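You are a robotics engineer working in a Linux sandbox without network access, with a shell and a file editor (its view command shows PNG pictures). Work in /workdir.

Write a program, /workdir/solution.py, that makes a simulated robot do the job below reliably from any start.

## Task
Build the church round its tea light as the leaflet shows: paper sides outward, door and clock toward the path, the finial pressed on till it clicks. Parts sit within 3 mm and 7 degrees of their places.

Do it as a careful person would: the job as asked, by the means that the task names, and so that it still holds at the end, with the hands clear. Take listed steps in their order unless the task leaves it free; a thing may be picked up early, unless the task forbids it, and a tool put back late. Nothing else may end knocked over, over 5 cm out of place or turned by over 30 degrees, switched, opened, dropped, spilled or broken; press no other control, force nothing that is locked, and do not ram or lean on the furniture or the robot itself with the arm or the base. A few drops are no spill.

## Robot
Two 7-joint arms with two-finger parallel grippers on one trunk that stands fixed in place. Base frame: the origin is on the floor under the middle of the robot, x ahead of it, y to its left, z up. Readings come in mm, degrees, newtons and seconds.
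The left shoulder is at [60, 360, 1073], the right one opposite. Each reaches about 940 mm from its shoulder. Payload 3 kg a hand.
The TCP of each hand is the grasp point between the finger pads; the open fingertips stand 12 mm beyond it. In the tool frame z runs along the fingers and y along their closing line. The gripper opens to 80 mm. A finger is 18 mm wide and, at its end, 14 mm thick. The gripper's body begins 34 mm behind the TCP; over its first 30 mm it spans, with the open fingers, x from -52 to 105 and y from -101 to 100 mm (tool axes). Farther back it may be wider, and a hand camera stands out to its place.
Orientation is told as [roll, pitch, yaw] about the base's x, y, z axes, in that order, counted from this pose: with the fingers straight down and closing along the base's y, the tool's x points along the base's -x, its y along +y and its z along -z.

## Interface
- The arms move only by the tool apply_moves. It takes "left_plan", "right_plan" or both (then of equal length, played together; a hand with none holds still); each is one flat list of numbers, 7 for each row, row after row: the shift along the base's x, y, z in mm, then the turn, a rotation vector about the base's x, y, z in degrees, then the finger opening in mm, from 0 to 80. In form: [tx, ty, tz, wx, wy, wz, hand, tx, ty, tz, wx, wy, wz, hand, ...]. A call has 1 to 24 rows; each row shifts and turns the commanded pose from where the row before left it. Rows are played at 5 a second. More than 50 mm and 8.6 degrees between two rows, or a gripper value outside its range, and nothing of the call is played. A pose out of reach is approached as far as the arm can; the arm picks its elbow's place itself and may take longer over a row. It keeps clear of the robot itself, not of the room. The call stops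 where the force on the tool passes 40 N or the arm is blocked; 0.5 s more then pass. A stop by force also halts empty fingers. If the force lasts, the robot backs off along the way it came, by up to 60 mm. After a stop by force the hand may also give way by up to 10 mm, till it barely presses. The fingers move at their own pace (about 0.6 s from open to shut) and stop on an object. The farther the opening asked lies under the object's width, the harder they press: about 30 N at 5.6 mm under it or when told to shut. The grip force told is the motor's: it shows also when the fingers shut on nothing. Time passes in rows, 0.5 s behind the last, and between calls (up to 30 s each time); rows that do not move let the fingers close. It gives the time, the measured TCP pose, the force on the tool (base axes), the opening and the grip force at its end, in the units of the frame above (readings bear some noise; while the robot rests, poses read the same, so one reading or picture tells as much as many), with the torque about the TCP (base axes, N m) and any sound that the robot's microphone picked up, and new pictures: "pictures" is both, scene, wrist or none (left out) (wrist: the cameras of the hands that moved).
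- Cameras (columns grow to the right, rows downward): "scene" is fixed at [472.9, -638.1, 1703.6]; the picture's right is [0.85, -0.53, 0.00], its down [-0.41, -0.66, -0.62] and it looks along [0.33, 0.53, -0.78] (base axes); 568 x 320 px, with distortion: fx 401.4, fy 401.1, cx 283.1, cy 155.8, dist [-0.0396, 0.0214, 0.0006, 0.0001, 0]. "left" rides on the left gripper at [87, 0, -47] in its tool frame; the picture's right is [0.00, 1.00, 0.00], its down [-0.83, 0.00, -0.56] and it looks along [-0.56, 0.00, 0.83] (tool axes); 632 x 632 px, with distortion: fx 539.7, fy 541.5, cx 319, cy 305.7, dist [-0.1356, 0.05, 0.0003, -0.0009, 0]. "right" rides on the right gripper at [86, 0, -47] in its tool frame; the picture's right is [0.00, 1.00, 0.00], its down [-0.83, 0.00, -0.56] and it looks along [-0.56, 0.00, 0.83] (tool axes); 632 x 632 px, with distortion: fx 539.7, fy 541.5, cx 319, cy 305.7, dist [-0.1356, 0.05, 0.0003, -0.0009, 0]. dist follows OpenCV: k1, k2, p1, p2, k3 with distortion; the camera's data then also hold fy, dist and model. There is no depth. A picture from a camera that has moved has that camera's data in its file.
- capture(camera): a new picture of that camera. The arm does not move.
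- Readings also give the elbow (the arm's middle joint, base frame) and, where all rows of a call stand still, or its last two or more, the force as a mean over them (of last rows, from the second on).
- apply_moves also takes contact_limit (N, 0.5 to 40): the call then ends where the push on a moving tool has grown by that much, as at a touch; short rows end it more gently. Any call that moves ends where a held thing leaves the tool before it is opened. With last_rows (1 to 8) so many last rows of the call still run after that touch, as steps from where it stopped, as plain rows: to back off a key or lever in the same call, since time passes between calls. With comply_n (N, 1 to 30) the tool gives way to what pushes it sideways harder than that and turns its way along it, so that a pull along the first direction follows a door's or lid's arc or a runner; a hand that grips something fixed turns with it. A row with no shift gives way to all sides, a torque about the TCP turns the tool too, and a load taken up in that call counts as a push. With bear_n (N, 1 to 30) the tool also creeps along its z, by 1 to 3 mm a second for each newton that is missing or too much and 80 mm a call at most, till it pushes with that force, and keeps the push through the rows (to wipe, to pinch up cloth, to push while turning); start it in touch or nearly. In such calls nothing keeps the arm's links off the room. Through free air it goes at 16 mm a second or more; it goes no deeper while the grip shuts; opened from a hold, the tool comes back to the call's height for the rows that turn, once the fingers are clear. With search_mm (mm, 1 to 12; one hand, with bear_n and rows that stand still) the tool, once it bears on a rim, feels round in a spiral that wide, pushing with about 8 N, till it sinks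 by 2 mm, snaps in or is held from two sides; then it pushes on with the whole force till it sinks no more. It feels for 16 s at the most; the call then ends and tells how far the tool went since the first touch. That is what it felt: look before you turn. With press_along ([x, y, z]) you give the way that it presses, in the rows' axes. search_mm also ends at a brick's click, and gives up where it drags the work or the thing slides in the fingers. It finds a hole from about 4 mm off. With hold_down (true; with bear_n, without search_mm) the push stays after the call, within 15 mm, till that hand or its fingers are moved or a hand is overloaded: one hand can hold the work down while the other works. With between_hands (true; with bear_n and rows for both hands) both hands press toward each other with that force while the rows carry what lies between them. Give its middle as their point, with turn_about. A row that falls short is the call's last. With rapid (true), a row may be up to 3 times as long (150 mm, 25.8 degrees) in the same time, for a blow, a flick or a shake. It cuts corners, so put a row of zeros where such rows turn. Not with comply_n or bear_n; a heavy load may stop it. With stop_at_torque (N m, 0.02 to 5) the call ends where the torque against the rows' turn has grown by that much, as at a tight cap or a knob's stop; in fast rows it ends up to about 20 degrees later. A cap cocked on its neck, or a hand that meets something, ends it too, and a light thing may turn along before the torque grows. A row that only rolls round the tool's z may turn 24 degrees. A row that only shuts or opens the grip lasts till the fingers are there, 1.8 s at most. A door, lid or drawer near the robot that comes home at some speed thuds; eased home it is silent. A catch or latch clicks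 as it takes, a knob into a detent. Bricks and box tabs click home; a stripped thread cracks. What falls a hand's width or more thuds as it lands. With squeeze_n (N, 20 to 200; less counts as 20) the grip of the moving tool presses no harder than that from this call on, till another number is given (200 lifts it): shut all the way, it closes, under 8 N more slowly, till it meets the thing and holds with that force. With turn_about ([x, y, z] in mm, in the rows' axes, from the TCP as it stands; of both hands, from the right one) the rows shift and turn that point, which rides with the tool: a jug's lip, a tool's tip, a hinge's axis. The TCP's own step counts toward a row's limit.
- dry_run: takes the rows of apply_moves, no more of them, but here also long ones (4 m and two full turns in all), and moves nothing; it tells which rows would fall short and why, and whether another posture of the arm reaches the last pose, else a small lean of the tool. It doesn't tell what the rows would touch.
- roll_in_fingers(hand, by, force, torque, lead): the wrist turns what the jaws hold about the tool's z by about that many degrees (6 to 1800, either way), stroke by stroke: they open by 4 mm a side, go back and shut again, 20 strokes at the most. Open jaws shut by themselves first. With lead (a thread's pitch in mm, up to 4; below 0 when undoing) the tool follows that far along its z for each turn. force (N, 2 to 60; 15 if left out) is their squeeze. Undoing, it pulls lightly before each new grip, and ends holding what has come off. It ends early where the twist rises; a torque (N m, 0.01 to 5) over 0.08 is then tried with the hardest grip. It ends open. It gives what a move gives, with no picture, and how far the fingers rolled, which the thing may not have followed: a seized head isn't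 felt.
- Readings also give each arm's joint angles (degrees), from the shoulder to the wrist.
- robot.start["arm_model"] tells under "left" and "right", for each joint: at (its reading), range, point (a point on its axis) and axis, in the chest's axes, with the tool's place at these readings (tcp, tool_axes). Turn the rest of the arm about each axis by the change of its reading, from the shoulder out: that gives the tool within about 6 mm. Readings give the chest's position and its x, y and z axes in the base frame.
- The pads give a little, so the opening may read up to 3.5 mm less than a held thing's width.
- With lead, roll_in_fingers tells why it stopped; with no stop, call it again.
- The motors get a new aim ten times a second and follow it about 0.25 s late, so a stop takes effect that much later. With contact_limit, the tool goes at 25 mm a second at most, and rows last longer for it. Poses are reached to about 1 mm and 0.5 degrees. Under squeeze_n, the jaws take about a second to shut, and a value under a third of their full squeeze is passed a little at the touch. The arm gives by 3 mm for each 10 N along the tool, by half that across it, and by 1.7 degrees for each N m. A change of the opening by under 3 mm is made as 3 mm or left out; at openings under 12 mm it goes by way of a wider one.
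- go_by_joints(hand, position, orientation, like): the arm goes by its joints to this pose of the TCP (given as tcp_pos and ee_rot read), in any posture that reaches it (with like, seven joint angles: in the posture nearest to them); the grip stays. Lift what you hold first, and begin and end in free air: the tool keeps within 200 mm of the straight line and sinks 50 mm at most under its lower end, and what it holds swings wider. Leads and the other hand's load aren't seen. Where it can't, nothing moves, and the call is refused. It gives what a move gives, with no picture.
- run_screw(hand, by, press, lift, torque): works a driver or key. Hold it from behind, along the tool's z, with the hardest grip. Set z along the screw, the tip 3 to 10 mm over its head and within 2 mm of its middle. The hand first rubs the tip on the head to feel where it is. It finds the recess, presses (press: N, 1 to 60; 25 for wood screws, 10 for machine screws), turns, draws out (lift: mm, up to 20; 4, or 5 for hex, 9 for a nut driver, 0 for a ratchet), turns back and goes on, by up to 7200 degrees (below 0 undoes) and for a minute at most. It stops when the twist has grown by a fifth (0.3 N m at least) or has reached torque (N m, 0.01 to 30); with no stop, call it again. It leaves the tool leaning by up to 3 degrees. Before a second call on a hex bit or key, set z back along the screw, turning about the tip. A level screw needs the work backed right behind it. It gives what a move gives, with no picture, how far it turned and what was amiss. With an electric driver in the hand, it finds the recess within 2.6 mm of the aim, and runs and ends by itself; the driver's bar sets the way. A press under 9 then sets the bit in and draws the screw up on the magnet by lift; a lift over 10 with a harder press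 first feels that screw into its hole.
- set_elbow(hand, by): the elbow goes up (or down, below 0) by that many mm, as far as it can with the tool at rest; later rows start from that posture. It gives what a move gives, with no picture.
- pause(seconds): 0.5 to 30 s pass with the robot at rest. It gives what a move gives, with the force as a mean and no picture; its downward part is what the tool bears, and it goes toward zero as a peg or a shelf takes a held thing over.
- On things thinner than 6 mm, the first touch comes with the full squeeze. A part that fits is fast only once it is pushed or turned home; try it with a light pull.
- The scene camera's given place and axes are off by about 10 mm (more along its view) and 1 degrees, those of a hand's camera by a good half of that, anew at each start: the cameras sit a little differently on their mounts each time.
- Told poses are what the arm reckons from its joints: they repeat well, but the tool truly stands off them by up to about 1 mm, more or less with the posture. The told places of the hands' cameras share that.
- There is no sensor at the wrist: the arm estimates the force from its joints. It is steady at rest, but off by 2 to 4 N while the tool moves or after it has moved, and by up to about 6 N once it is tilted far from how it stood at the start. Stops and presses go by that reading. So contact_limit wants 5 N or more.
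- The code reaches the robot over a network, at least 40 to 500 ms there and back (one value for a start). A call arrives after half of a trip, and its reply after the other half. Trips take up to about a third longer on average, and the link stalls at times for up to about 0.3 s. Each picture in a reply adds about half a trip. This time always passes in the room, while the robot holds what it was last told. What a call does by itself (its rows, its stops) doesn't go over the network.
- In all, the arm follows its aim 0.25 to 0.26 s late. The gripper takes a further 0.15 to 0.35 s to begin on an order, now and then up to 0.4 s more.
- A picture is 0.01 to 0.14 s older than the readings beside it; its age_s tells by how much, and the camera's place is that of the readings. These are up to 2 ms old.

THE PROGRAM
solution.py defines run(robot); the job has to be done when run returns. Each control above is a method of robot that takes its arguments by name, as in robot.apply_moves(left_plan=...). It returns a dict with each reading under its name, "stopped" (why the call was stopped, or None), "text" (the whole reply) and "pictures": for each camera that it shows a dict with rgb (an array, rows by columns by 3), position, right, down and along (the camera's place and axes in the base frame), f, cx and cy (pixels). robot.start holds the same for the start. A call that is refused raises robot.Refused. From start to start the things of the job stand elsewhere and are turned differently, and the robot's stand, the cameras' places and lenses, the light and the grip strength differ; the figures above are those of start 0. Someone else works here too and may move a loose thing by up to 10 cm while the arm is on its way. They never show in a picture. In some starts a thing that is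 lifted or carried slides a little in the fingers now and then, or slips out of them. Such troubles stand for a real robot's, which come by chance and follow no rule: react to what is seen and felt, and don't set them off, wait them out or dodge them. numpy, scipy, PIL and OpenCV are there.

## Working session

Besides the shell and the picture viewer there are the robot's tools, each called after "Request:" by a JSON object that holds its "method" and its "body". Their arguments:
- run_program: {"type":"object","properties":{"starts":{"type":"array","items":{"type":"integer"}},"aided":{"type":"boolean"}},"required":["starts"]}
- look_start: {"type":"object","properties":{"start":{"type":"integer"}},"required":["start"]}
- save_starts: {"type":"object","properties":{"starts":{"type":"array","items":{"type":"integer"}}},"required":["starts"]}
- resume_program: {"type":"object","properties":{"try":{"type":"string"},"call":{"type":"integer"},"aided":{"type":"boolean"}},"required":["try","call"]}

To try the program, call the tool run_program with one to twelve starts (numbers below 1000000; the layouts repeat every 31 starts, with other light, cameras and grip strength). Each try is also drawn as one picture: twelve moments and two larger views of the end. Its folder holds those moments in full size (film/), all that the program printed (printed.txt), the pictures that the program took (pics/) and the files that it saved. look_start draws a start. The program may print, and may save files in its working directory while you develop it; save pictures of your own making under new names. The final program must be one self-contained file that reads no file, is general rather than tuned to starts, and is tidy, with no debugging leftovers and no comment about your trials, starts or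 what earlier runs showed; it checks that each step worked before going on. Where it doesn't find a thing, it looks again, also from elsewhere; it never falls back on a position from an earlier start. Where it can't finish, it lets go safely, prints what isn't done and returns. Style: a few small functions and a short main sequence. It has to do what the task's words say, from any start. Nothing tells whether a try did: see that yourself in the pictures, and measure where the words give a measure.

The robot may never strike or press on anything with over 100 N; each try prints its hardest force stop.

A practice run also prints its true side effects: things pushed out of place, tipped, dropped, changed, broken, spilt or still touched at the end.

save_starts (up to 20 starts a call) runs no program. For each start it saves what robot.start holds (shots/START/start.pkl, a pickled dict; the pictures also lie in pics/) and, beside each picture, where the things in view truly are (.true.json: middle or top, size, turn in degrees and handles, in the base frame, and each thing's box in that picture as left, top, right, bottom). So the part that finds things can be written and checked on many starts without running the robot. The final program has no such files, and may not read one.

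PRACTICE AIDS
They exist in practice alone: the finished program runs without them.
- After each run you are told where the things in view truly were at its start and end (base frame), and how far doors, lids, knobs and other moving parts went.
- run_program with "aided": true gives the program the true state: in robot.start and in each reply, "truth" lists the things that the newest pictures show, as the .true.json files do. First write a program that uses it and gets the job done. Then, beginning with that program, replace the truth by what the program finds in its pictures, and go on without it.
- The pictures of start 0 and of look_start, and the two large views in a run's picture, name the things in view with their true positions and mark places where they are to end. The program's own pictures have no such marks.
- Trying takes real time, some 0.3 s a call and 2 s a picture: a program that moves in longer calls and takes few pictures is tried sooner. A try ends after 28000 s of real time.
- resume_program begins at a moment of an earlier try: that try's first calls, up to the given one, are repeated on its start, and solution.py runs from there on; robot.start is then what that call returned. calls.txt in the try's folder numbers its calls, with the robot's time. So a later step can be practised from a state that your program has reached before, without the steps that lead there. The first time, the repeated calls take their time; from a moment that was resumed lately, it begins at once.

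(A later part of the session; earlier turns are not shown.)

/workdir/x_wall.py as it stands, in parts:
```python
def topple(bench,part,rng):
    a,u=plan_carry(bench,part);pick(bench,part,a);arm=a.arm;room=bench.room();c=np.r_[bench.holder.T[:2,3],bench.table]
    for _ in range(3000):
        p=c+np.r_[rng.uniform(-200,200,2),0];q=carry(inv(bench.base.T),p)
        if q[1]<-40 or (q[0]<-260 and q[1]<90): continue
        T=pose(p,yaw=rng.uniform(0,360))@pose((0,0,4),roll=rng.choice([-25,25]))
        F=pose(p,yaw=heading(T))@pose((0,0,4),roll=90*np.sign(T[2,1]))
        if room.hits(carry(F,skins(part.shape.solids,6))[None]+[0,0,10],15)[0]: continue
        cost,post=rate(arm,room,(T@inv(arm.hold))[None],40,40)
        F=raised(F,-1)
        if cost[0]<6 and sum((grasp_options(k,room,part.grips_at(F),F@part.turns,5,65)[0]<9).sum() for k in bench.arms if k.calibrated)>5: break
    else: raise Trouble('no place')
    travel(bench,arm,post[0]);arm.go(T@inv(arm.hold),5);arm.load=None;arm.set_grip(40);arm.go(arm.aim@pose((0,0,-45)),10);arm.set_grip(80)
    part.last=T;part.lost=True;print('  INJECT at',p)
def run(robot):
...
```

Request:
{"method": "run_program", "body": {"starts": [0,3,8,9,10,11,12,13], "aided": true}}

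```text
start 0: the program ran to its end; ended at 1075 s after 458 calls; force stops 0; side effects: none; picture: runs/044_start0/film.png
truly, at the start (base frame, mm): church base middle [652.0, -32.0, 951.0], turned -90.0 degrees; battery tea light middle [562.0, -196.0, 928.0], turned 26.0 degrees; window wall middle [598.0, 233.0, 949.0], turned -115.0 degrees; window wall middle [636.0, 215.0, 949.0], turned -115.0 degrees; red door gable middle [674.0, 197.0, 975.0], turned -115.0 degrees; blue window gable middle [712.0, 180.0, 975.0], turned -115.0 degrees; church roof middle [705.0, -244.0, 955.0], turned -90.0 degrees; clock block middle [767.0, -363.0, 929.0], turned 34.0 degrees; belfry middle [632.0, -359.0, 934.0], turned 50.0 degrees; spire middle [896.0, -335.0, 941.0], turned -126.0 degrees; snowy tree middle [682.0, 354.0, 957.0], turned 13.0 degrees; snowy tree middle [753.0, 300.0, 957.0], turned 166.0 degrees; finial middle [818.0, -332.0, 919.0], turned -25.0 degrees; wall holder middle [655.0, 206.0, 919.0], turned -115.0 degrees; leaflet middle [1005.0, -51.0, 1043.0], turned -84.0 degrees
truly, at the end (base frame, mm): church base middle [652.0, -32.0, 951.0], turned -90.0 degrees; battery tea light middle [651.0, -31.0, 941.0], turned 175.0 degrees; window wall middle [652.0, 17.0, 963.0], turned -180.0 degrees; window wall middle [652.0, -80.0, 963.0], turned 0.0 degrees; red door gable middle [600.0, -32.0, 989.0], turned -90.0 degrees; blue window gable middle [667.0, -43.0, 1024.0], turned 90.0 degrees; church roof middle [705.0, -244.0, 955.0], turned -90.0 degrees; clock block middle [767.0, -363.0, 929.0], turned 34.0 degrees; belfry middle [632.0, -359.0, 934.0], turned 50.0 degrees; spire middle [896.0, -335.0, 941.0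], turned -126.0 degrees; snowy tree middle [753.0, 300.0, 957.0], turned 166.0 degrees; finial middle [818.0, -332.0, 919.0], turned -25.0 degrees; wall holder middle [655.0, 206.0, 919.0], turned -115.0 degrees; leaflet middle [1005.0, -51.0, 1043.0], turned -84.0 degrees; house ornament middle [551.0, 354.0, 919.0], turned -40.0 degrees
truly, parts that move: red mailer front wall turns from 90 (shut) to 0 (open) degrees: 0 at the start, 0 to 0 on the way, 0 at the end; red mailer right front ear turns from 90 (shut) to 0 (open) degrees: -0 at the start, -0 to -0 on the way, -0 at the end; red mailer right inner wall turns from 90 (shut) to 0 (open) degrees: 0 at the start, 0 to 0 on the way, 0 at the end; red mailer right outer wall turns from 90 (shut) to 0 (open) degrees: -0 at the start, -0 to -0 on the way, -0 at the end; red mailer right wall top turns from 90 (shut) to 0 (open) degrees: 0 at the start, 0 to 0 on the way, 0 at the end

start 3: the program ran to its end; ended at 1073 s after 423 calls; force stops 0; side effects: none; picture: runs/044_start3/film.png
truly, at the start (base frame, mm): church base middle [652.0, -32.0, 951.0], turned -90.0 degrees; battery tea light middle [743.0, -458.0, 928.0], turned 88.0 degrees; window wall middle [591.0, 185.0, 949.0], turned -90.0 degrees; window wall middle [633.0, 185.0, 949.0], turned -90.0 degrees; red door gable middle [675.0, 185.0, 975.0], turned -90.0 degrees; blue window gable middle [717.0, 186.0, 975.0], turned -90.0 degrees; church roof middle [728.0, -244.0, 955.0], turned -81.0 degrees; clock block middle [587.0, -275.0, 929.0], turned -82.0 degrees; belfry middle [595.0, -345.0, 934.0], turned -95.0 degrees; spire middle [820.0, -399.0, 941.0], turned 42.0 degrees; snowy tree middle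 [785.0, 383.0, 957.0], turned 137.0 degrees; snowy tree middle [791.0, 115.0, 957.0], turned -77.0 degrees; finial middle [662.0, -443.0, 919.0], turned -178.0 degrees; wall holder middle [654.0, 185.0, 919.0], turned -90.0 degrees
truly, at the end (base frame, mm): church base middle [652.0, -32.0, 951.0], turned -90.0 degrees; battery tea light middle [652.0, -32.0, 941.0], turned 148.0 degrees; window wall middle [652.0, 17.0, 963.0], turned -180.0 degrees; red door gable middle [607.0, -41.0, 1025.0], turned -90.0 degrees; blue window gable middle [662.0, -41.0, 1018.0], turned 90.0 degrees; church roof middle [728.0, -244.0, 955.0], turned -81.0 degrees; clock block middle [587.0, -275.0, 929.0], turned -82.0 degrees; belfry middle [595.0, -345.0, 934.0], turned -95.0 degrees; spire middle [820.0, -399.0, 941.0], turned 42.0 degrees; snowy tree middle [785.0, 383.0, 957.0], turned 137.0 degrees; snowy tree middle [791.0, 115.0, 957.0], turned -77.0 degrees; finial middle [662.0, -443.0, 919.0], turned -178.0 degrees; wall holder middle [654.0, 185.0, 919.0], turned -90.0 degrees; house ornament middle [551.0, 354.0, 919.0], turned -40.0 degrees; leaflet middle [1025.0, -17.0, 1043.0], turned -100.0 degrees
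truly, parts that move: red mailer right inner wall turns from 90 (shut) to 0 (open) degrees: 0 at the start, 0 to 0 on the way, 0 at the end; red mailer right front ear turns from 90 (shut) to 0 (open) degrees: -0 at the start, -0 to -0 on the way, -0 at the end; red mailer right outer wall turns from 90 (shut) to 0 (open) degrees: -0 at the start, -0 to -0 on the way, -0 at the end; red mailer right wall top turns from 90 (shut) to 0 (open) degrees: 0 at the start, 0 to 0 on the way, 0 at the end; red mailer front wall turns from 90 (shut) to 0 (open) degrees: 0 at the start, 0 to 0 on the way, 0 at the end

start 8: the program ran to its end; ended at 1442 s after 506 calls; force stops 0; side effects: none; picture: runs/044_start8/film.png
truly, at the start (base frame, mm): church base middle [723.0, -32.0, 951.0], turned -90.0 degrees; battery tea light middle [648.0, -208.0, 928.0], turned -50.0 degrees; window wall middle [748.0, 191.0, 949.0], turned -79.0 degrees; window wall middle [789.0, 200.0, 949.0], turned -79.0 degrees; red door gable middle [830.0, 208.0, 975.0], turned -79.0 degrees; blue window gable middle [871.0, 216.0, 975.0], turned -79.0 degrees; church roof middle [772.0, -256.0, 955.0], turned -90.0 degrees; clock block middle [657.0, -316.0, 929.0], turned 38.0 degrees; belfry middle [787.0, -418.0, 934.0], turned -118.0 degrees; spire middle [702.0, -391.0, 941.0], turned 47.0 degrees; snowy tree middle [639.0, 262.0, 957.0], turned -145.0 degrees; snowy tree middle [880.0, 412.0, 957.0], turned 119.0 degrees; finial middle [793.0, -495.0, 919.0], turned -60.0 degrees; house ornament middle [622.0, 354.0, 919.0], turned -40.0 degrees; wall holder middle [810.0, 204.0, 919.0], turned -79.0 degrees; glitter tin middle [691.0, 422.0, 919.0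], turned -45.0 degrees
truly, at the end (base frame, mm): church base middle [722.0, -32.0, 951.0], turned -90.0 degrees; window wall middle [729.0, 126.0, 929.0], turned -174.0 degrees; window wall middle [743.0, 187.0, 963.0], turned -81.0 degrees; red door gable middle [830.0, 207.0, 975.0], turned -79.0 degrees; blue window gable middle [872.0, 216.0, 975.0], turned -79.0 degrees; church roof middle [772.0, -256.0, 955.0], turned -90.0 degrees; clock block middle [657.0, -316.0, 929.0], turned 38.0 degrees; belfry middle [787.0, -418.0, 934.0], turned -118.0 degrees; spire middle [702.0, -391.0, 941.0], turned 47.0 degrees; snowy tree middle [639.0, 262.0, 957.0], turned -145.0 degrees; snowy tree middle [880.0, 412.0, 957.0], turned 119.0 degrees; finial middle [793.0, -495.0, 919.0], turned -60.0 degrees; wall holder middle [810.0, 203.0, 919.0], turned -79.0 degrees; house ornament middle [622.0, 354.0, 919.0], turned -40.0 degrees; glitter tin middle [691.0, 422.0, 919.0], turned -45.0 degrees; leaflet middle [1030.0, -12.0, 1043.0], turned -105.0 degrees
truly, parts that move: red mailer front wall turns from 90 (shut) to 0 (open) degrees: 0 at the start, 0 to 0 on the way, 0 at the end; red mailer right front ear turns from 90 (shut) to 0 (open) degrees: -0 at the start, -0 to -0 on the way, -0 at the end; red mailer right outer wall turns from 90 (shut) to 0 (open) degrees: -0 at the start, -0 to -0 on the way, -0 at the end; red mailer right inner wall turns from 90 (shut) to 0 (open) degrees: 0 at the start, 0 to 0 on the way, 0 at the end; red mailer right wall top turns from 90 (shut) to 0 (open) degrees: 0 at the start, 0 to 0 on the way, 0 at the end; red mailer left front ear turns from 90 (shut) to 0 (open) degrees: -0 at the start, -0 to -0 on the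 way, -0 at the end

start 9: the program ran to its end; ended at 1250 s after 476 calls; force stops 0; side effects: church front on the floor; picture: runs/044_start9/film.png
truly, at the start (base frame, mm): church base middle [711.0, -87.0, 951.0], turned -90.0 degrees; battery tea light middle [673.0, -432.0, 928.0], turned -32.0 degrees; window wall middle [633.0, 210.0, 949.0], turned -114.0 degrees; window wall middle [671.0, 193.0, 949.0], turned -114.0 degrees; red door gable middle [709.0, 176.0, 975.0], turned -114.0 degrees; blue window gable middle [748.0, 159.0, 975.0], turned -114.0 degrees; church roof middle [839.0, -320.0, 955.0], turned -48.0 degrees; clock block middle [909.0, -440.0, 929.0], turned -26.0 degrees; belfry middle [647.0, -284.0, 934.0], turned 14.0 degrees; spire middle [698.0, -360.0, 941.0], turned 5.0 degrees; snowy tree middle [854.0, 195.0, 957.0], turned -40.0 degrees; snowy tree middle [820.0, 298.0, 957.0], turned 29.0 degrees; finial middle [592.0, -307.0, 919.0], turned 137.0 degrees; wall holder middle [690.0, 184.0, 919.0], turned -114.0 degrees; house ornament middle [587.0, 318.0, 919.0], turned -40.0 degrees; red mailer right inner wall middle [568.0, 439.0, 911.0], turned to 0.0 degrees (shut 90.0, open 0.0)
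truly, at the end (base frame, mm): church base middle [711.0, -87.0, 951.0], turned -90.0 degrees; battery tea light middle [711.0, -88.0, 941.0], turned -133.0 degrees; window wall middle [723.0, -13.0, 933.0], turned 44.0 degrees; window wall middle [711.0, -39.0, 969.0], turned -180.0 degrees; red door gable middle [364.0, -13.0, 3.0], turned -159.0 degrees; blue window gable middle [762.0, -87.0, 989.0], turned 90.0 degrees; church roof middle [839.0, -320.0, 955.0], turned -48.0 degrees; clock block middle [909.0, -440.0, 929.0], turned -26.0 degrees; belfry middle [647.0, -284.0, 934.0], turned 14.0 degrees; spire middle [698.0, -360.0, 941.0], turned 5.0 degrees; snowy tree middle [854.0, 195.0, 957.0], turned -40.0 degrees; snowy tree middle [821.0, 300.0, 957.0], turned 20.0 degrees; finial middle [592.0, -307.0, 919.0], turned 137.0 degrees; wall holder middle [690.0, 184.0, 919.0], turned -114.0 degrees; house ornament middle [587.0, 318.0, 919.0], turned -40.0 degrees
truly, parts that move: red mailer right inner wall turns from 90 (shut) to 0 (open) degrees: 0 at the start, 0 to 0 on the way, 0 at the end; red mailer right wall top turns from 90 (shut) to 0 (open) degrees: 0 at the start, 0 to 0 on the way, 0 at the end; red mailer left outer wall turns from 90 (shut) to 0 (open) degrees: -0 at the start, -0 to -0 on the way, -0 at the end; red mailer left wall top turns from 90 (shut) to 0 (open) degrees: 0 at the start, 0 to 0 on the way, 0 at the end; red mailer right front ear turns from 90 (shut) to 0 (open) degrees: -0 at the start, -0 to -0 on the way, -0 at the end; red mailer right outer wall turns from 90 (shut) to 0 (open) degrees: -0 at the start, -0 to -0 on the way, -0 at the end; red mailer front wall turns from 90 (shut) to 0 (open) degrees: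 0 at the start, 0 to 0 on the way, 0 at the end; red mailer right back ear turns from 90 (shut) to 0 (open) degrees: 0 at the start, 0 to 0 on the way, 0 at the end

start 10: the program ran to its end; ended at 1204 s after 403 calls; force stops 0; side effects: none; picture: runs/044_start10/film.png
truly, at the start (base frame, mm): church base middle [652.0, -32.0, 951.0], turned -90.0 degrees; battery tea light middle [568.0, -199.0, 928.0], turned -75.0 degrees; window wall middle [677.0, 170.0, 949.0], turned -64.0 degrees; window wall middle [715.0, 189.0, 949.0], turned -64.0 degrees; red door gable middle [753.0, 207.0, 975.0], turned -64.0 degrees; blue window gable middle [790.0, 225.0, 975.0], turned -64.0 degrees; church roof middle [742.0, -223.0, 955.0], turned -73.0 degrees; clock block middle [843.0, -432.0, 929.0], turned -59.0 degrees; belfry middle [639.0, -315.0, 934.0], turned -156.0 degrees; spire middle [862.0, -349.0, 941.0], turned -43.0 degrees; snowy tree middle [639.0, 302.0, 957.0], turned 86.0 degrees; snowy tree middle [788.0, 388.0, 957.0], turned -77.0 degrees; finial middle [572.0, -287.0, 919.0], turned -101.0 degrees; wall holder middle [734.0, 198.0, 919.0], turned -64.0 degrees; house ornament middle [551.0, 354.0, 919.0], turned -40.0 degrees
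truly, at the end (base frame, mm): church base middle [652.0, -32.0, 951.0], turned -90.0 degrees; battery tea light middle [652.0, -32.0, 941.0], turned 164.0 degrees; blue window gable middle [704.0, -32.0, 989.0], turned 90.0 degrees; church roof middle [742.0, -223.0, 955.0], turned -73.0 degrees; clock block middle [843.0, -432.0, 929.0], turned -59.0 degrees; belfry middle [639.0, -315.0, 934.0], turned -156.0 degrees; spire middle [862.0, -349.0, 941.0], turned -43.0 degrees; snowy tree middle [639.0, 302.0, 957.0], turned 86.0 degrees; snowy tree middle [788.0, 388.0, 957.0], turned -77.0 degrees; finial middle [572.0, -287.0, 919.0], turned -101.0 degrees; leaflet middle [1044.0, -25.0, 1043.0], turned -72.0 degrees; house ornament middle [551.0, 354.0, 919.0], turned -40.0 degrees
truly, parts that move: red mailer front wall turns from 90 (shut) to 0 (open) degrees: 0 at the start, 0 to 0 on the way, 0 at the end; red mailer left front ear turns from 90 (shut) to 0 (open) degrees: -0 at the start, -0 to -0 on the way, -0 at the end; red mailer right inner wall turns from 90 (shut) to 0 (open) degrees: 0 at the start, 0 to 0 on the way, 0 at the end; red mailer right front ear turns from 90 (shut) to 0 (open) degrees: -0 at the start, -0 to -0 on the way, -0 at the end

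start 11: the program ran to its end; ended at 1280 s after 453 calls; force stops 0; side effects: none; picture: runs/044_start11/film.png
truly, at the start (base frame, mm): church base middle [652.0, -32.0, 951.0], turned -90.0 degrees; battery tea light middle [858.0, -337.0, 928.0], turned -164.0 degrees; window wall middle [625.0, 218.0, 949.0], turned -117.0 degrees; window wall middle [662.0, 198.0, 949.0], turned -117.0 degrees; red door gable middle [700.0, 179.0, 975.0], turned -117.0 degrees; blue window gable middle [737.0, 159.0, 975.0], turned -117.0 degrees; church roof middle [737.0, -256.0, 955.0], turned -106.0 degrees; clock block middle [559.0, -187.0, 929.0], turned -171.0 degrees; belfry middle [575.0, -287.0, 934.0], turned -86.0 degrees; spire middle [667.0, -383.0, 941.0], turned -75.0 degrees; snowy tree middle [795.0, 243.0, 957.0], turned 136.0 degrees; snowy tree middle [876.0, 300.0, 957.0], turned -36.0 degrees; finial middle [831.0, -410.0, 919.0], turned -31.0 degrees; wall holder middle [681.0, 189.0, 919.0], turned -117.0 degrees; house ornament middle [551.0, 354.0, 919.0], turned -40.0 degrees
truly, at the end (base frame, mm): church base middle [652.0, -32.0, 951.0], turned -90.0 degrees; battery tea light middle [652.0, -32.0, 941.0], turned 13.0 degrees; window wall middle [588.0, 100.0, 929.0], turned 80.0 degrees; window wall middle [652.0, 16.0, 963.0], turned -180.0 degrees; red door gable middle [710.0, 378.0, 954.0], turned 22.0 degrees; blue window gable middle [704.0, -32.0, 989.0], turned 91.0 degrees; church roof middle [737.0, -256.0, 955.0], turned -106.0 degrees; clock block middle [559.0, -187.0, 929.0], turned -171.0 degrees; belfry middle [575.0, -287.0, 934.0], turned -86.0 degrees; spire middle [667.0, -383.0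, 941.0], turned -75.0 degrees; snowy tree middle [795.0, 243.0, 957.0], turned 136.0 degrees; snowy tree middle [876.0, 300.0, 957.0], turned -36.0 degrees; finial middle [831.0, -410.0, 919.0], turned -31.0 degrees; wall holder middle [681.0, 189.0, 919.0], turned -117.0 degrees; house ornament middle [551.0, 354.0, 919.0], turned -40.0 degrees; glitter tin middle [620.0, 422.0, 919.0], turned -45.0 degrees
truly, parts that move: red mailer right outer wall turns from 90 (shut) to 0 (open) degrees: -0 at the start, -0 to -0 on the way, -0 at the end; red mailer right wall top turns from 90 (shut) to 0 (open) degrees: 0 at the start, 0 to 0 on the way, 0 at the end; red mailer right inner wall turns from 90 (shut) to 0 (open) degrees: 0 at the start, 0 to 0 on the way, 0 at the end; red mailer front wall turns from 90 (shut) to 0 (open) degrees: 0 at the start, 0 to 0 on the way, 0 at the end; red mailer right front ear turns from 90 (shut) to 0 (open) degrees: -0 at the start, -0 to -0 on the way, -0 at the end

start 12: the program ran to its end; ended at 1020 s after 429 calls; force stops 0; side effects: none; picture: runs/044_start12/film.png
truly, at the start (base frame, mm): church base middle [652.0, -32.0, 951.0], turned -90.0 degrees; battery tea light middle [836.0, -348.0, 928.0], turned -127.0 degrees; window wall middle [618.0, 184.0, 949.0], turned -83.0 degrees; window wall middle [659.0, 189.0, 949.0], turned -83.0 degrees; red door gable middle [701.0, 194.0, 975.0], turned -83.0 degrees; blue window gable middle [743.0, 199.0, 975.0], turned -83.0 degrees; church roof middle [757.0, -226.0, 955.0], turned -76.0 degrees; clock block middle [608.0, -292.0, 929.0], turned -79.0 degrees; belfry middle [765.0, -455.0, 934.0], turned 13.0 degrees; spire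 middle [555.0, -206.0, 941.0], turned -157.0 degrees; snowy tree middle [812.0, 301.0, 957.0], turned -31.0 degrees; snowy tree middle [748.0, 364.0, 957.0], turned 126.0 degrees; finial middle [687.0, -424.0, 919.0], turned -41.0 degrees; wall holder middle [680.0, 191.0, 919.0], turned -83.0 degrees; house ornament middle [552.0, 354.0, 919.0], turned -40.0 degrees; glitter tin middle [620.0, 422.0, 919.0], turned -45.0 degrees
truly, at the end (base frame, mm): church base middle [652.0, -32.0, 951.0], turned -90.0 degrees; battery tea light middle [652.0, -32.0, 941.0], turned -113.0 degrees; window wall middle [652.0, 16.0, 963.0], turned 180.0 degrees; window wall middle [651.0, -80.0, 963.0], turned 0.0 degrees; blue window gable middle [697.0, 208.0, 987.0], turned -82.0 degrees; church roof middle [757.0, -226.0, 955.0], turned -76.0 degrees; clock block middle [608.0, -292.0, 929.0], turned -79.0 degrees; belfry middle [765.0, -455.0, 934.0], turned 13.0 degrees; spire middle [555.0, -206.0, 941.0], turned -157.0 degrees; snowy tree middle [812.0, 301.0, 957.0], turned -31.0 degrees; snowy tree middle [748.0, 364.0, 957.0], turned 126.0 degrees; finial middle [687.0, -424.0, 919.0], turned -41.0 degrees; wall holder middle [680.0, 191.0, 919.0], turned -83.0 degrees; glitter tin middle [620.0, 422.0, 919.0], turned -45.0 degrees; house ornament middle [552.0, 354.0, 919.0], turned -40.0 degrees; trims box middle [665.0, 509.0, 919.0], turned 41.0 degrees
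truly, parts that move: red mailer right inner wall turns from 90 (shut) to 0 (open) degrees: 0 at the start, 0 to 0 on the way, 0 at the end; red mailer front wall turns from 90 (shut) to 0 (open) degrees: 0 at the start, 0 to 0 on the way, 0 at the end; red mailer right front ear turns from 90 (shut) to 0 (open) degrees: -0 at the start, -0 to -0 on the way, -0 at the end; red mailer right wall top turns from 90 (shut) to 0 (open) degrees: 0 at the start, 0 to 0 on the way, 0 at the end; red mailer right outer wall turns from 90 (shut) to 0 (open) degrees: -0 at the start, -0 to -0 on the way, -0 at the end

start 13: the program ran to its end; ended at 1008 s after 384 calls; force stops 0; side effects: none; picture: runs/044_start13/film.png
truly, at the start (base frame, mm): church base middle [652.0, -32.0, 951.0], turned -90.0 degrees; battery tea light middle [561.0, -219.0, 928.0], turned -128.0 degrees; window wall middle [632.0, 207.0, 949.0], turned -104.0 degrees; window wall middle [673.0, 197.0, 949.0], turned -104.0 degrees; red door gable middle [714.0, 187.0, 975.0], turned -104.0 degrees; blue window gable middle [755.0, 177.0, 975.0], turned -104.0 degrees; church roof middle [738.0, -244.0, 955.0], turned -67.0 degrees; clock block middle [851.0, -368.0, 929.0], turned -137.0 degrees; belfry middle [608.0, -326.0, 934.0], turned 135.0 degrees; spire middle [678.0, -398.0, 941.0], turned -55.0 degrees; snowy tree middle [658.0, 355.0, 957.0], turned 162.0 degrees; snowy tree middle [848.0, 230.0, 957.0], turned 119.0 degrees; finial middle [760.0, -417.0, 919.0], turned 30.0 degrees; wall holder middle [694.0, 192.0, 919.0], turned -104.0 degrees; house ornament middle [551.0, 354.0, 919.0], turned -40.0 degrees; glitter tin middle [620.0, 422.0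, 919.0], turned -45.0 degrees
truly, at the end (base frame, mm): church base middle [652.0, -32.0, 951.0], turned -90.0 degrees; battery tea light middle [652.0, -31.0, 941.0], turned -101.0 degrees; window wall middle [652.0, 17.0, 963.0], turned 180.0 degrees; window wall middle [652.0, -79.0, 963.0], turned 0.0 degrees; red door gable middle [707.0, 189.0, 975.0], turned -104.0 degrees; blue window gable middle [711.0, 188.0, 987.0], turned -104.0 degrees; church roof middle [738.0, -244.0, 955.0], turned -67.0 degrees; clock block middle [851.0, -368.0, 929.0], turned -137.0 degrees; belfry middle [608.0, -326.0, 934.0], turned 135.0 degrees; spire middle [678.0, -398.0, 941.0], turned -55.0 degrees; snowy tree middle [658.0, 355.0, 957.0], turned 162.0 degrees; snowy tree middle [848.0, 230.0, 957.0], turned 119.0 degrees; finial middle [760.0, -417.0, 919.0], turned 30.0 degrees; wall holder middle [694.0, 192.0, 919.0], turned -104.0 degrees; house ornament middle [551.0, 354.0, 919.0], turned -40.0 degrees; glitter tin middle [620.0, 422.0, 919.0], turned -45.0 degrees
truly, parts that move: red mailer right inner wall turns from 90 (shut) to 0 (open) degrees: 0 at the start, 0 to 0 on the way, 0 at the end; red mailer front wall turns from 90 (shut) to 0 (open) degrees: 0 at the start, 0 to 0 on the way, 0 at the end; red mailer right outer wall turns from 90 (shut) to 0 (open) degrees: -0 at the start, -0 to -0 on the way, -0 at the end; red mailer right front ear turns from 90 (shut) to 0 (open) degrees: -0 at the start, -0 to -0 on the way, -0 at the end; red mailer right wall top turns from 90 (shut) to 0 (open) degrees: 0 at the start, 0 to 0 on the way, 0 at the end
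```

```bash
cd /workdir; python3 sm.py 044 | sed -E 's/\|r\.[0-9]+//g; s/INJECT at //g; s/\.[0-9](,|\])/\1/g; s/window //g' | cut -c1-430
```

```text
044_start0:
  second wall@146r30|[586, 209, 1163]|!163 slip|c31:.93 t0 [598 233 916] >188r30
  blue gable@228l0|[688, -22, 1140]|!248 slip|M blue gable [667 -43 1024] t43@254|c41:.37 t125 [874 -160 979]|c43:.55 t90 [614 163 932]|!385 harness gives up|Not done blue gable: harness gives up
  red door gable@385l0|[673, 198, 1181]|!399 slip|c47:.96 t0 [671 191 915] >425l0 cpu624
044_start10:
  first wall@94l30|[689, 127, 1168]|!112 slip|c26:.76 t90 [711 115 933]|c29:.58 t90 [739 211 932]|c32:.64 t91 [739 211 932]|!235 harness gives up|Not done first wall: harness gives up
  second wall@235l30|[637, 69, 1141]|!251 slip|c35:.9 t83 [585 140 921]|!278 it is out of reach|c37:.87 t81 [585 141 921]|!306 it is out of reach|c39:.89 t82 [585 141 921]|!334 it is out of reach|Not done second wall: it is out of reach
  blue gable@334l0|[711, 176, 1167]|!348 slip|M blue gable [707 192 987] t0@354|c42:.88 t0 [706 191 928] >371l15 cpu603
044_start11:
  first wall@89l30|[656, 74, 1172]|!109 slip|c23:.63 t96 [620 96 932]|c26:.57 t44 [606 219 925]|c29:.6 t44 [602 213 924]|!226 harness gives up|Not done first wall: harness gives up
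  second wall@226r30|[651, 174, 1145]|!242 slip|c32:.93 t0 [662 198 916] >268r40
  red door gable@344l0|[653, 83, 1196]|!357 slip|M red door gable [710 378 954] t90@363|c43:.63 t90 [723 230 930]|c46:.59 t90 [670 128 930]|CRASH ply_moves(**{f"{self.name}_plan": plan}, **options))|File "solution.py", line 2075, in apply_moves|File "solution.py", line 2014, in call|if time.process_time()>LIMIT[0]: raise RuntimeError('cpu limit')|RuntimeError: cpu limit cpu739
044_start12:
  second wall@135l30|[623, 15, 1158]|!152 slip|c36:.9 t0 [684 1 930] >187l30
  blue gable@221l30|[687, 210, 1205]|!234 slip|M red door gable [694 193 975] t8@240|M blue gable [697 207 987] t8@240|c43:.52 t88 [659 128 944]|c49:.57 t90 [647 128 931]|!360 harness gives up|Not done blue gable: harness gives up
  red door gable@360l0|!367 the fingers met something|c52:.59 t90 [599 167 931]|CRASH ply_moves(**{f"{self.name}_plan": plan}, **options))|File "solution.py", line 2075, in apply_moves|File "solution.py", line 2014, in call|if time.process_time()>LIMIT[0]: raise RuntimeError('cpu limit')|RuntimeError: cpu limit cpu733
044_start13:
  tea light@52r0|SLID [-0.6 0.1 -5.] t1 0
  first wall@84l30|[679, 173, 1159]|!102 slip|c24:.0 t0 [673 172 928] >127r15
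  second wall@167r30|[626, 42, 1156]|!184 slip|c31:.97 t0 [619 55 930] >210r0
  blue gable@241l0|[755, 176, 1183]|!257 slip|M red door gable [707 189 975] t8@265|M blue gable [711 188 987] t8@265|c38:.53 t90 [669 256 931]|c43:.6 t90 [630 218 932]|!384 harness gives up|Not done blue gable: harness gives up cpu597
044_start3:
  second wall@128l30|[607, 118, 1154]|!144 slip|c30:.99 t0 [606 158 927] >168l30
  blue gable@202l0|[667, -8, 1176]|!221 slip|M blue gable [662 -41 1018] t70@227|c39:.61 t90 [593 171 933]|c42:.55 t90 [615 243 930]|!351 harness gives up|Not done blue gable: harness gives up
  red door gable@351l0|[601, -31, 1194]|!365 slip|M red door gable [607 -41 1025] t54@372|CRASH ply_moves(**{f"{self.name}_plan": plan}, **options))|File "solution.py", line 2075, in apply_moves|File "solution.py", line 2014, in call|if time.process_time()>LIMIT[0]: raise RuntimeError('cpu limit')|RuntimeError: cpu limit cpu719
044_start8:
  first wall@114l30|[741, 169, 1163]|!131 slip|c25:.85 t89 [728 180 932]|push first wall 155 left [-9.1 -33.8 0.] 22.0|!166 it is out of reach|c27:.83 t87 [723 166 929]|!194 it is out of reach|c29:.79 t87 [723 166 928]|c32:.71 t0 [797 201 916]|c34:.44 t0 [768 -34 930]|!313 harness gives up|Not done first wall: harness gives up
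  second wall@313l30 via|!328 the fingers met something|c38:.96 t0 [788 199 916] >364l30 via|rim -5.66 6.8|!400 it does not go in|replan second wall 408 1.39 0|OFF [-4.9 -4.6 13] t21 >433l30|gone first wall 1.0 1.0 0.47 True|!442 a part has been moved|c47:.76 t86 [732 93 929]|c50:.68 t90 [820 216 932]|CRASH ply_moves(**{f"{self.name}_plan": plan}, **options))|File "solution.py", line 2075, in apply_moves|File "solution.py", li
044_start9:
  first wall@112l30|[692, 125, 1165]|!130 slip|M red door gable [717 175 975] t8@136|c25:.6 t55 [636 208 930]|c27:.44 t55 [962 42 914]|c30:.74 t91 [745 -36 933]|!249 harness gives up|Not done first wall: harness gives up
  second wall@249r30|!259 the wall holder is not where it was >265r30|OFF [0.4 0.2 5] t0
  blue gable@299l45|[743, 150, 1143]|!313 slip|M blue gable [789 261 952] t135@318|c39:.95 t135 [778 222 993] >337l113 via|SLID [0.6 1.8 -2] t90 90|OFF [1.6 2.1 -0.] t90 >373l38|SLID [-0.6 0.1 -3] t0 0
  red door gable@411l0|!419 the fingers met something|c49:.94 t8 [709 179 916] >449l0|[628, 73, 1165]|!462 slip|M red door gable [364 -13 3] t90@467|!476 harness gives up|Not done red door gable: harness gives up cpu514
```

```bash
cd /workdir && cat > mv.py <<'E'
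import glob,cv2,sys,numpy as np
ims=[];size=int(sys.argv[2])
for a in sys.argv[3:]:
    s,n=a.split(':');f=glob.glob(f'runs/{sys.argv[1]}_start{s}/n{int(n):03d}_*')[0];im=cv2.resize(cv2.imread(f),(size,size),interpolation=cv2.INTER_AREA)
    cv2.putText(im,f'{s} '+f.split('/')[-1][:-4],(5,size-10),0,.5,(0,255,255),2);ims.append(im)
while len(ims)%3: ims.append(ims[0]*0)
cv2.imwrite('my/a.png',np.vstack([np.hstack(ims[i:i+3]) for i in range(0,len(ims),3)]))
E
python3 mv.py 044 420 10:26 10:35 11:23 8:25 9:30 0:38 3:36 13:38 12:43
```

```text
(no output)
```

View /workdir/my/a.png

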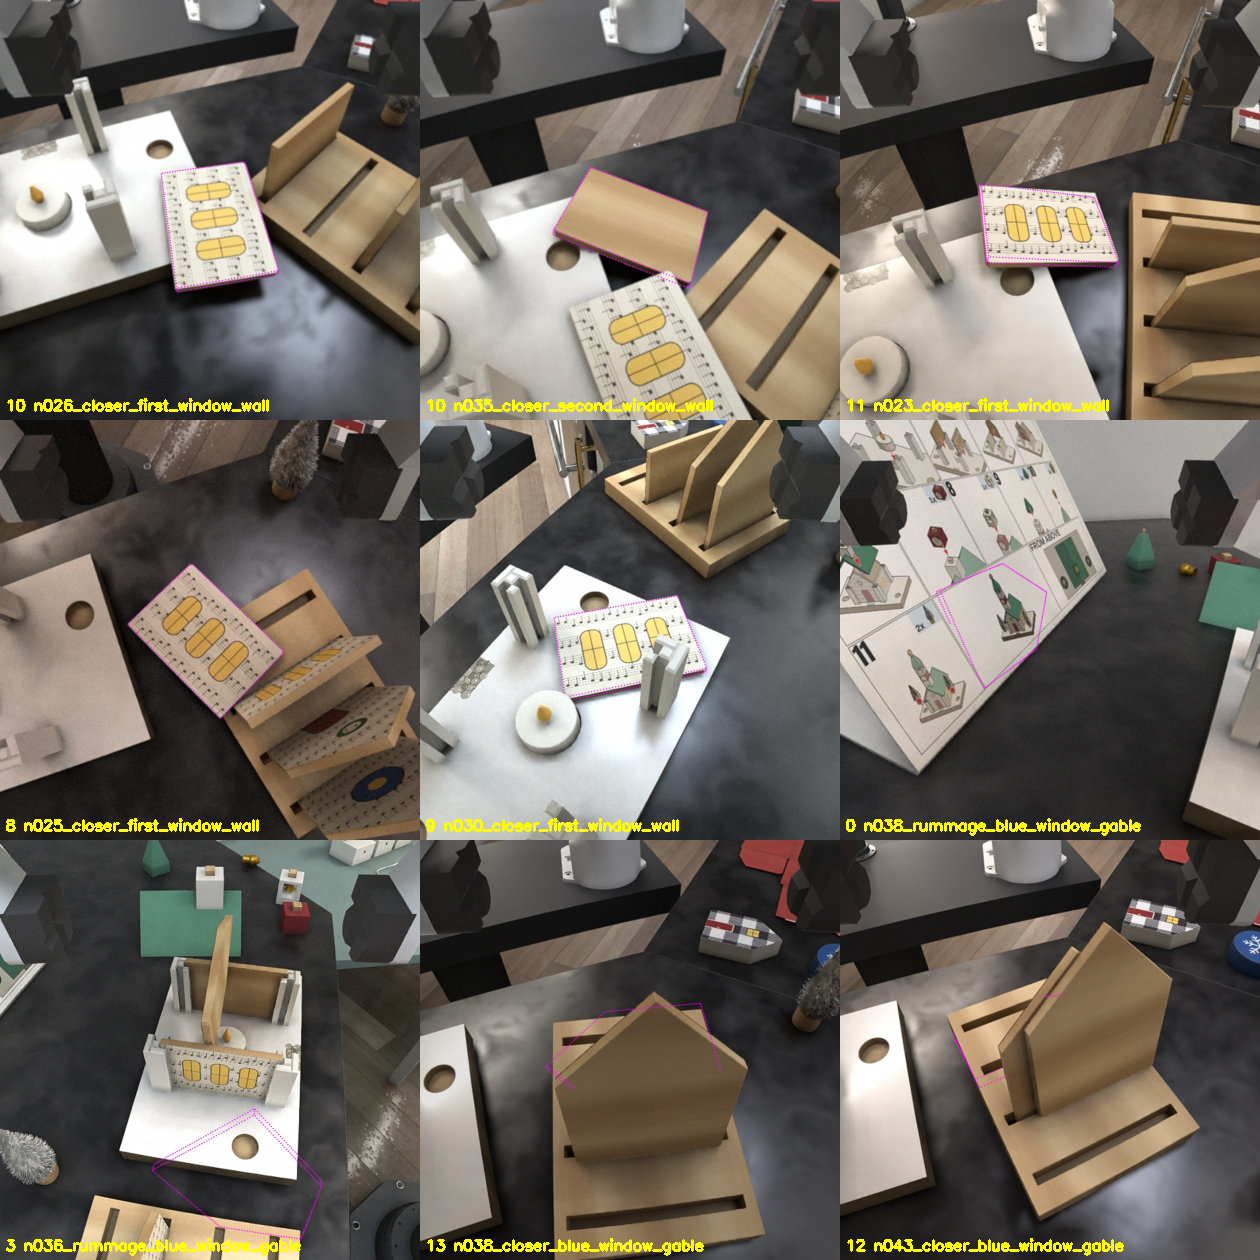

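```bash
cd /workdir && ls && wc -l src/*.py && cat build.py && ls runs | tail -5
```

```text
bak
build.py
dev.py
dv.py
ed.py
f0.py
f1.py
f2.py
f3.py
f4.py
fin.py
kp.py
lg.sh
mem.py
mem2.py
mk.sh
mont.py
mv.py
my
nv.py
old
ov.py
pics
pv.py
rp.py
runs
shots
sm.py
solution.py
src
start0
t1.py
t10.py
t10b.py
t11.py
t12.py
t13.py
t14.py
t15.py
t16.py
t17.py
t18.py
t19.py
t2.py
t20.py
t3.py
t4.py
t5.py
t6.py
t7.py
t8.py
t9.py
tp.py
v.py
x_drop.py
x_feel.py
x_inj.py
x_ins.py
x_log.py
x_mem.py
x_rec.py
x_tree.py
x_wall.py
x_wd.py
  213 src/p1_geom.py
   83 src/p2_kit.py
  214 src/p3_view.py
  180 src/p4_find.py
  187 src/p5_arm.py
  114 src/p6_plan.py
  499 src/p7_bench.py
  375 src/p8_carry.py
  107 src/p9_main.py
 1972 total
import sys,glob,re
parts=sorted(glob.glob('/workdir/src/p*.py'))
txt='\n\n'.join(open(f).read().rstrip('\n')+'\n' for f in parts)
if len(sys.argv)>1 and sys.argv[1]!='-': txt+='\n\n'+open(sys.argv[1]).read()
else:
    txt=''.join(l for l in txt.splitlines(True) if not re.match(r'\s*(note|keep)\(',l))
    for i,l in enumerate(txt.split('\n')):
        if len(l)>120: print('long',i+1,l[:60])
open('/workdir/solution.py','w').write(txt)
compile(txt,'solution.py','exec');print(len(txt.split('\n')),'lines')
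044_start12
044_start13
044_start3
044_start8
044_start9
```

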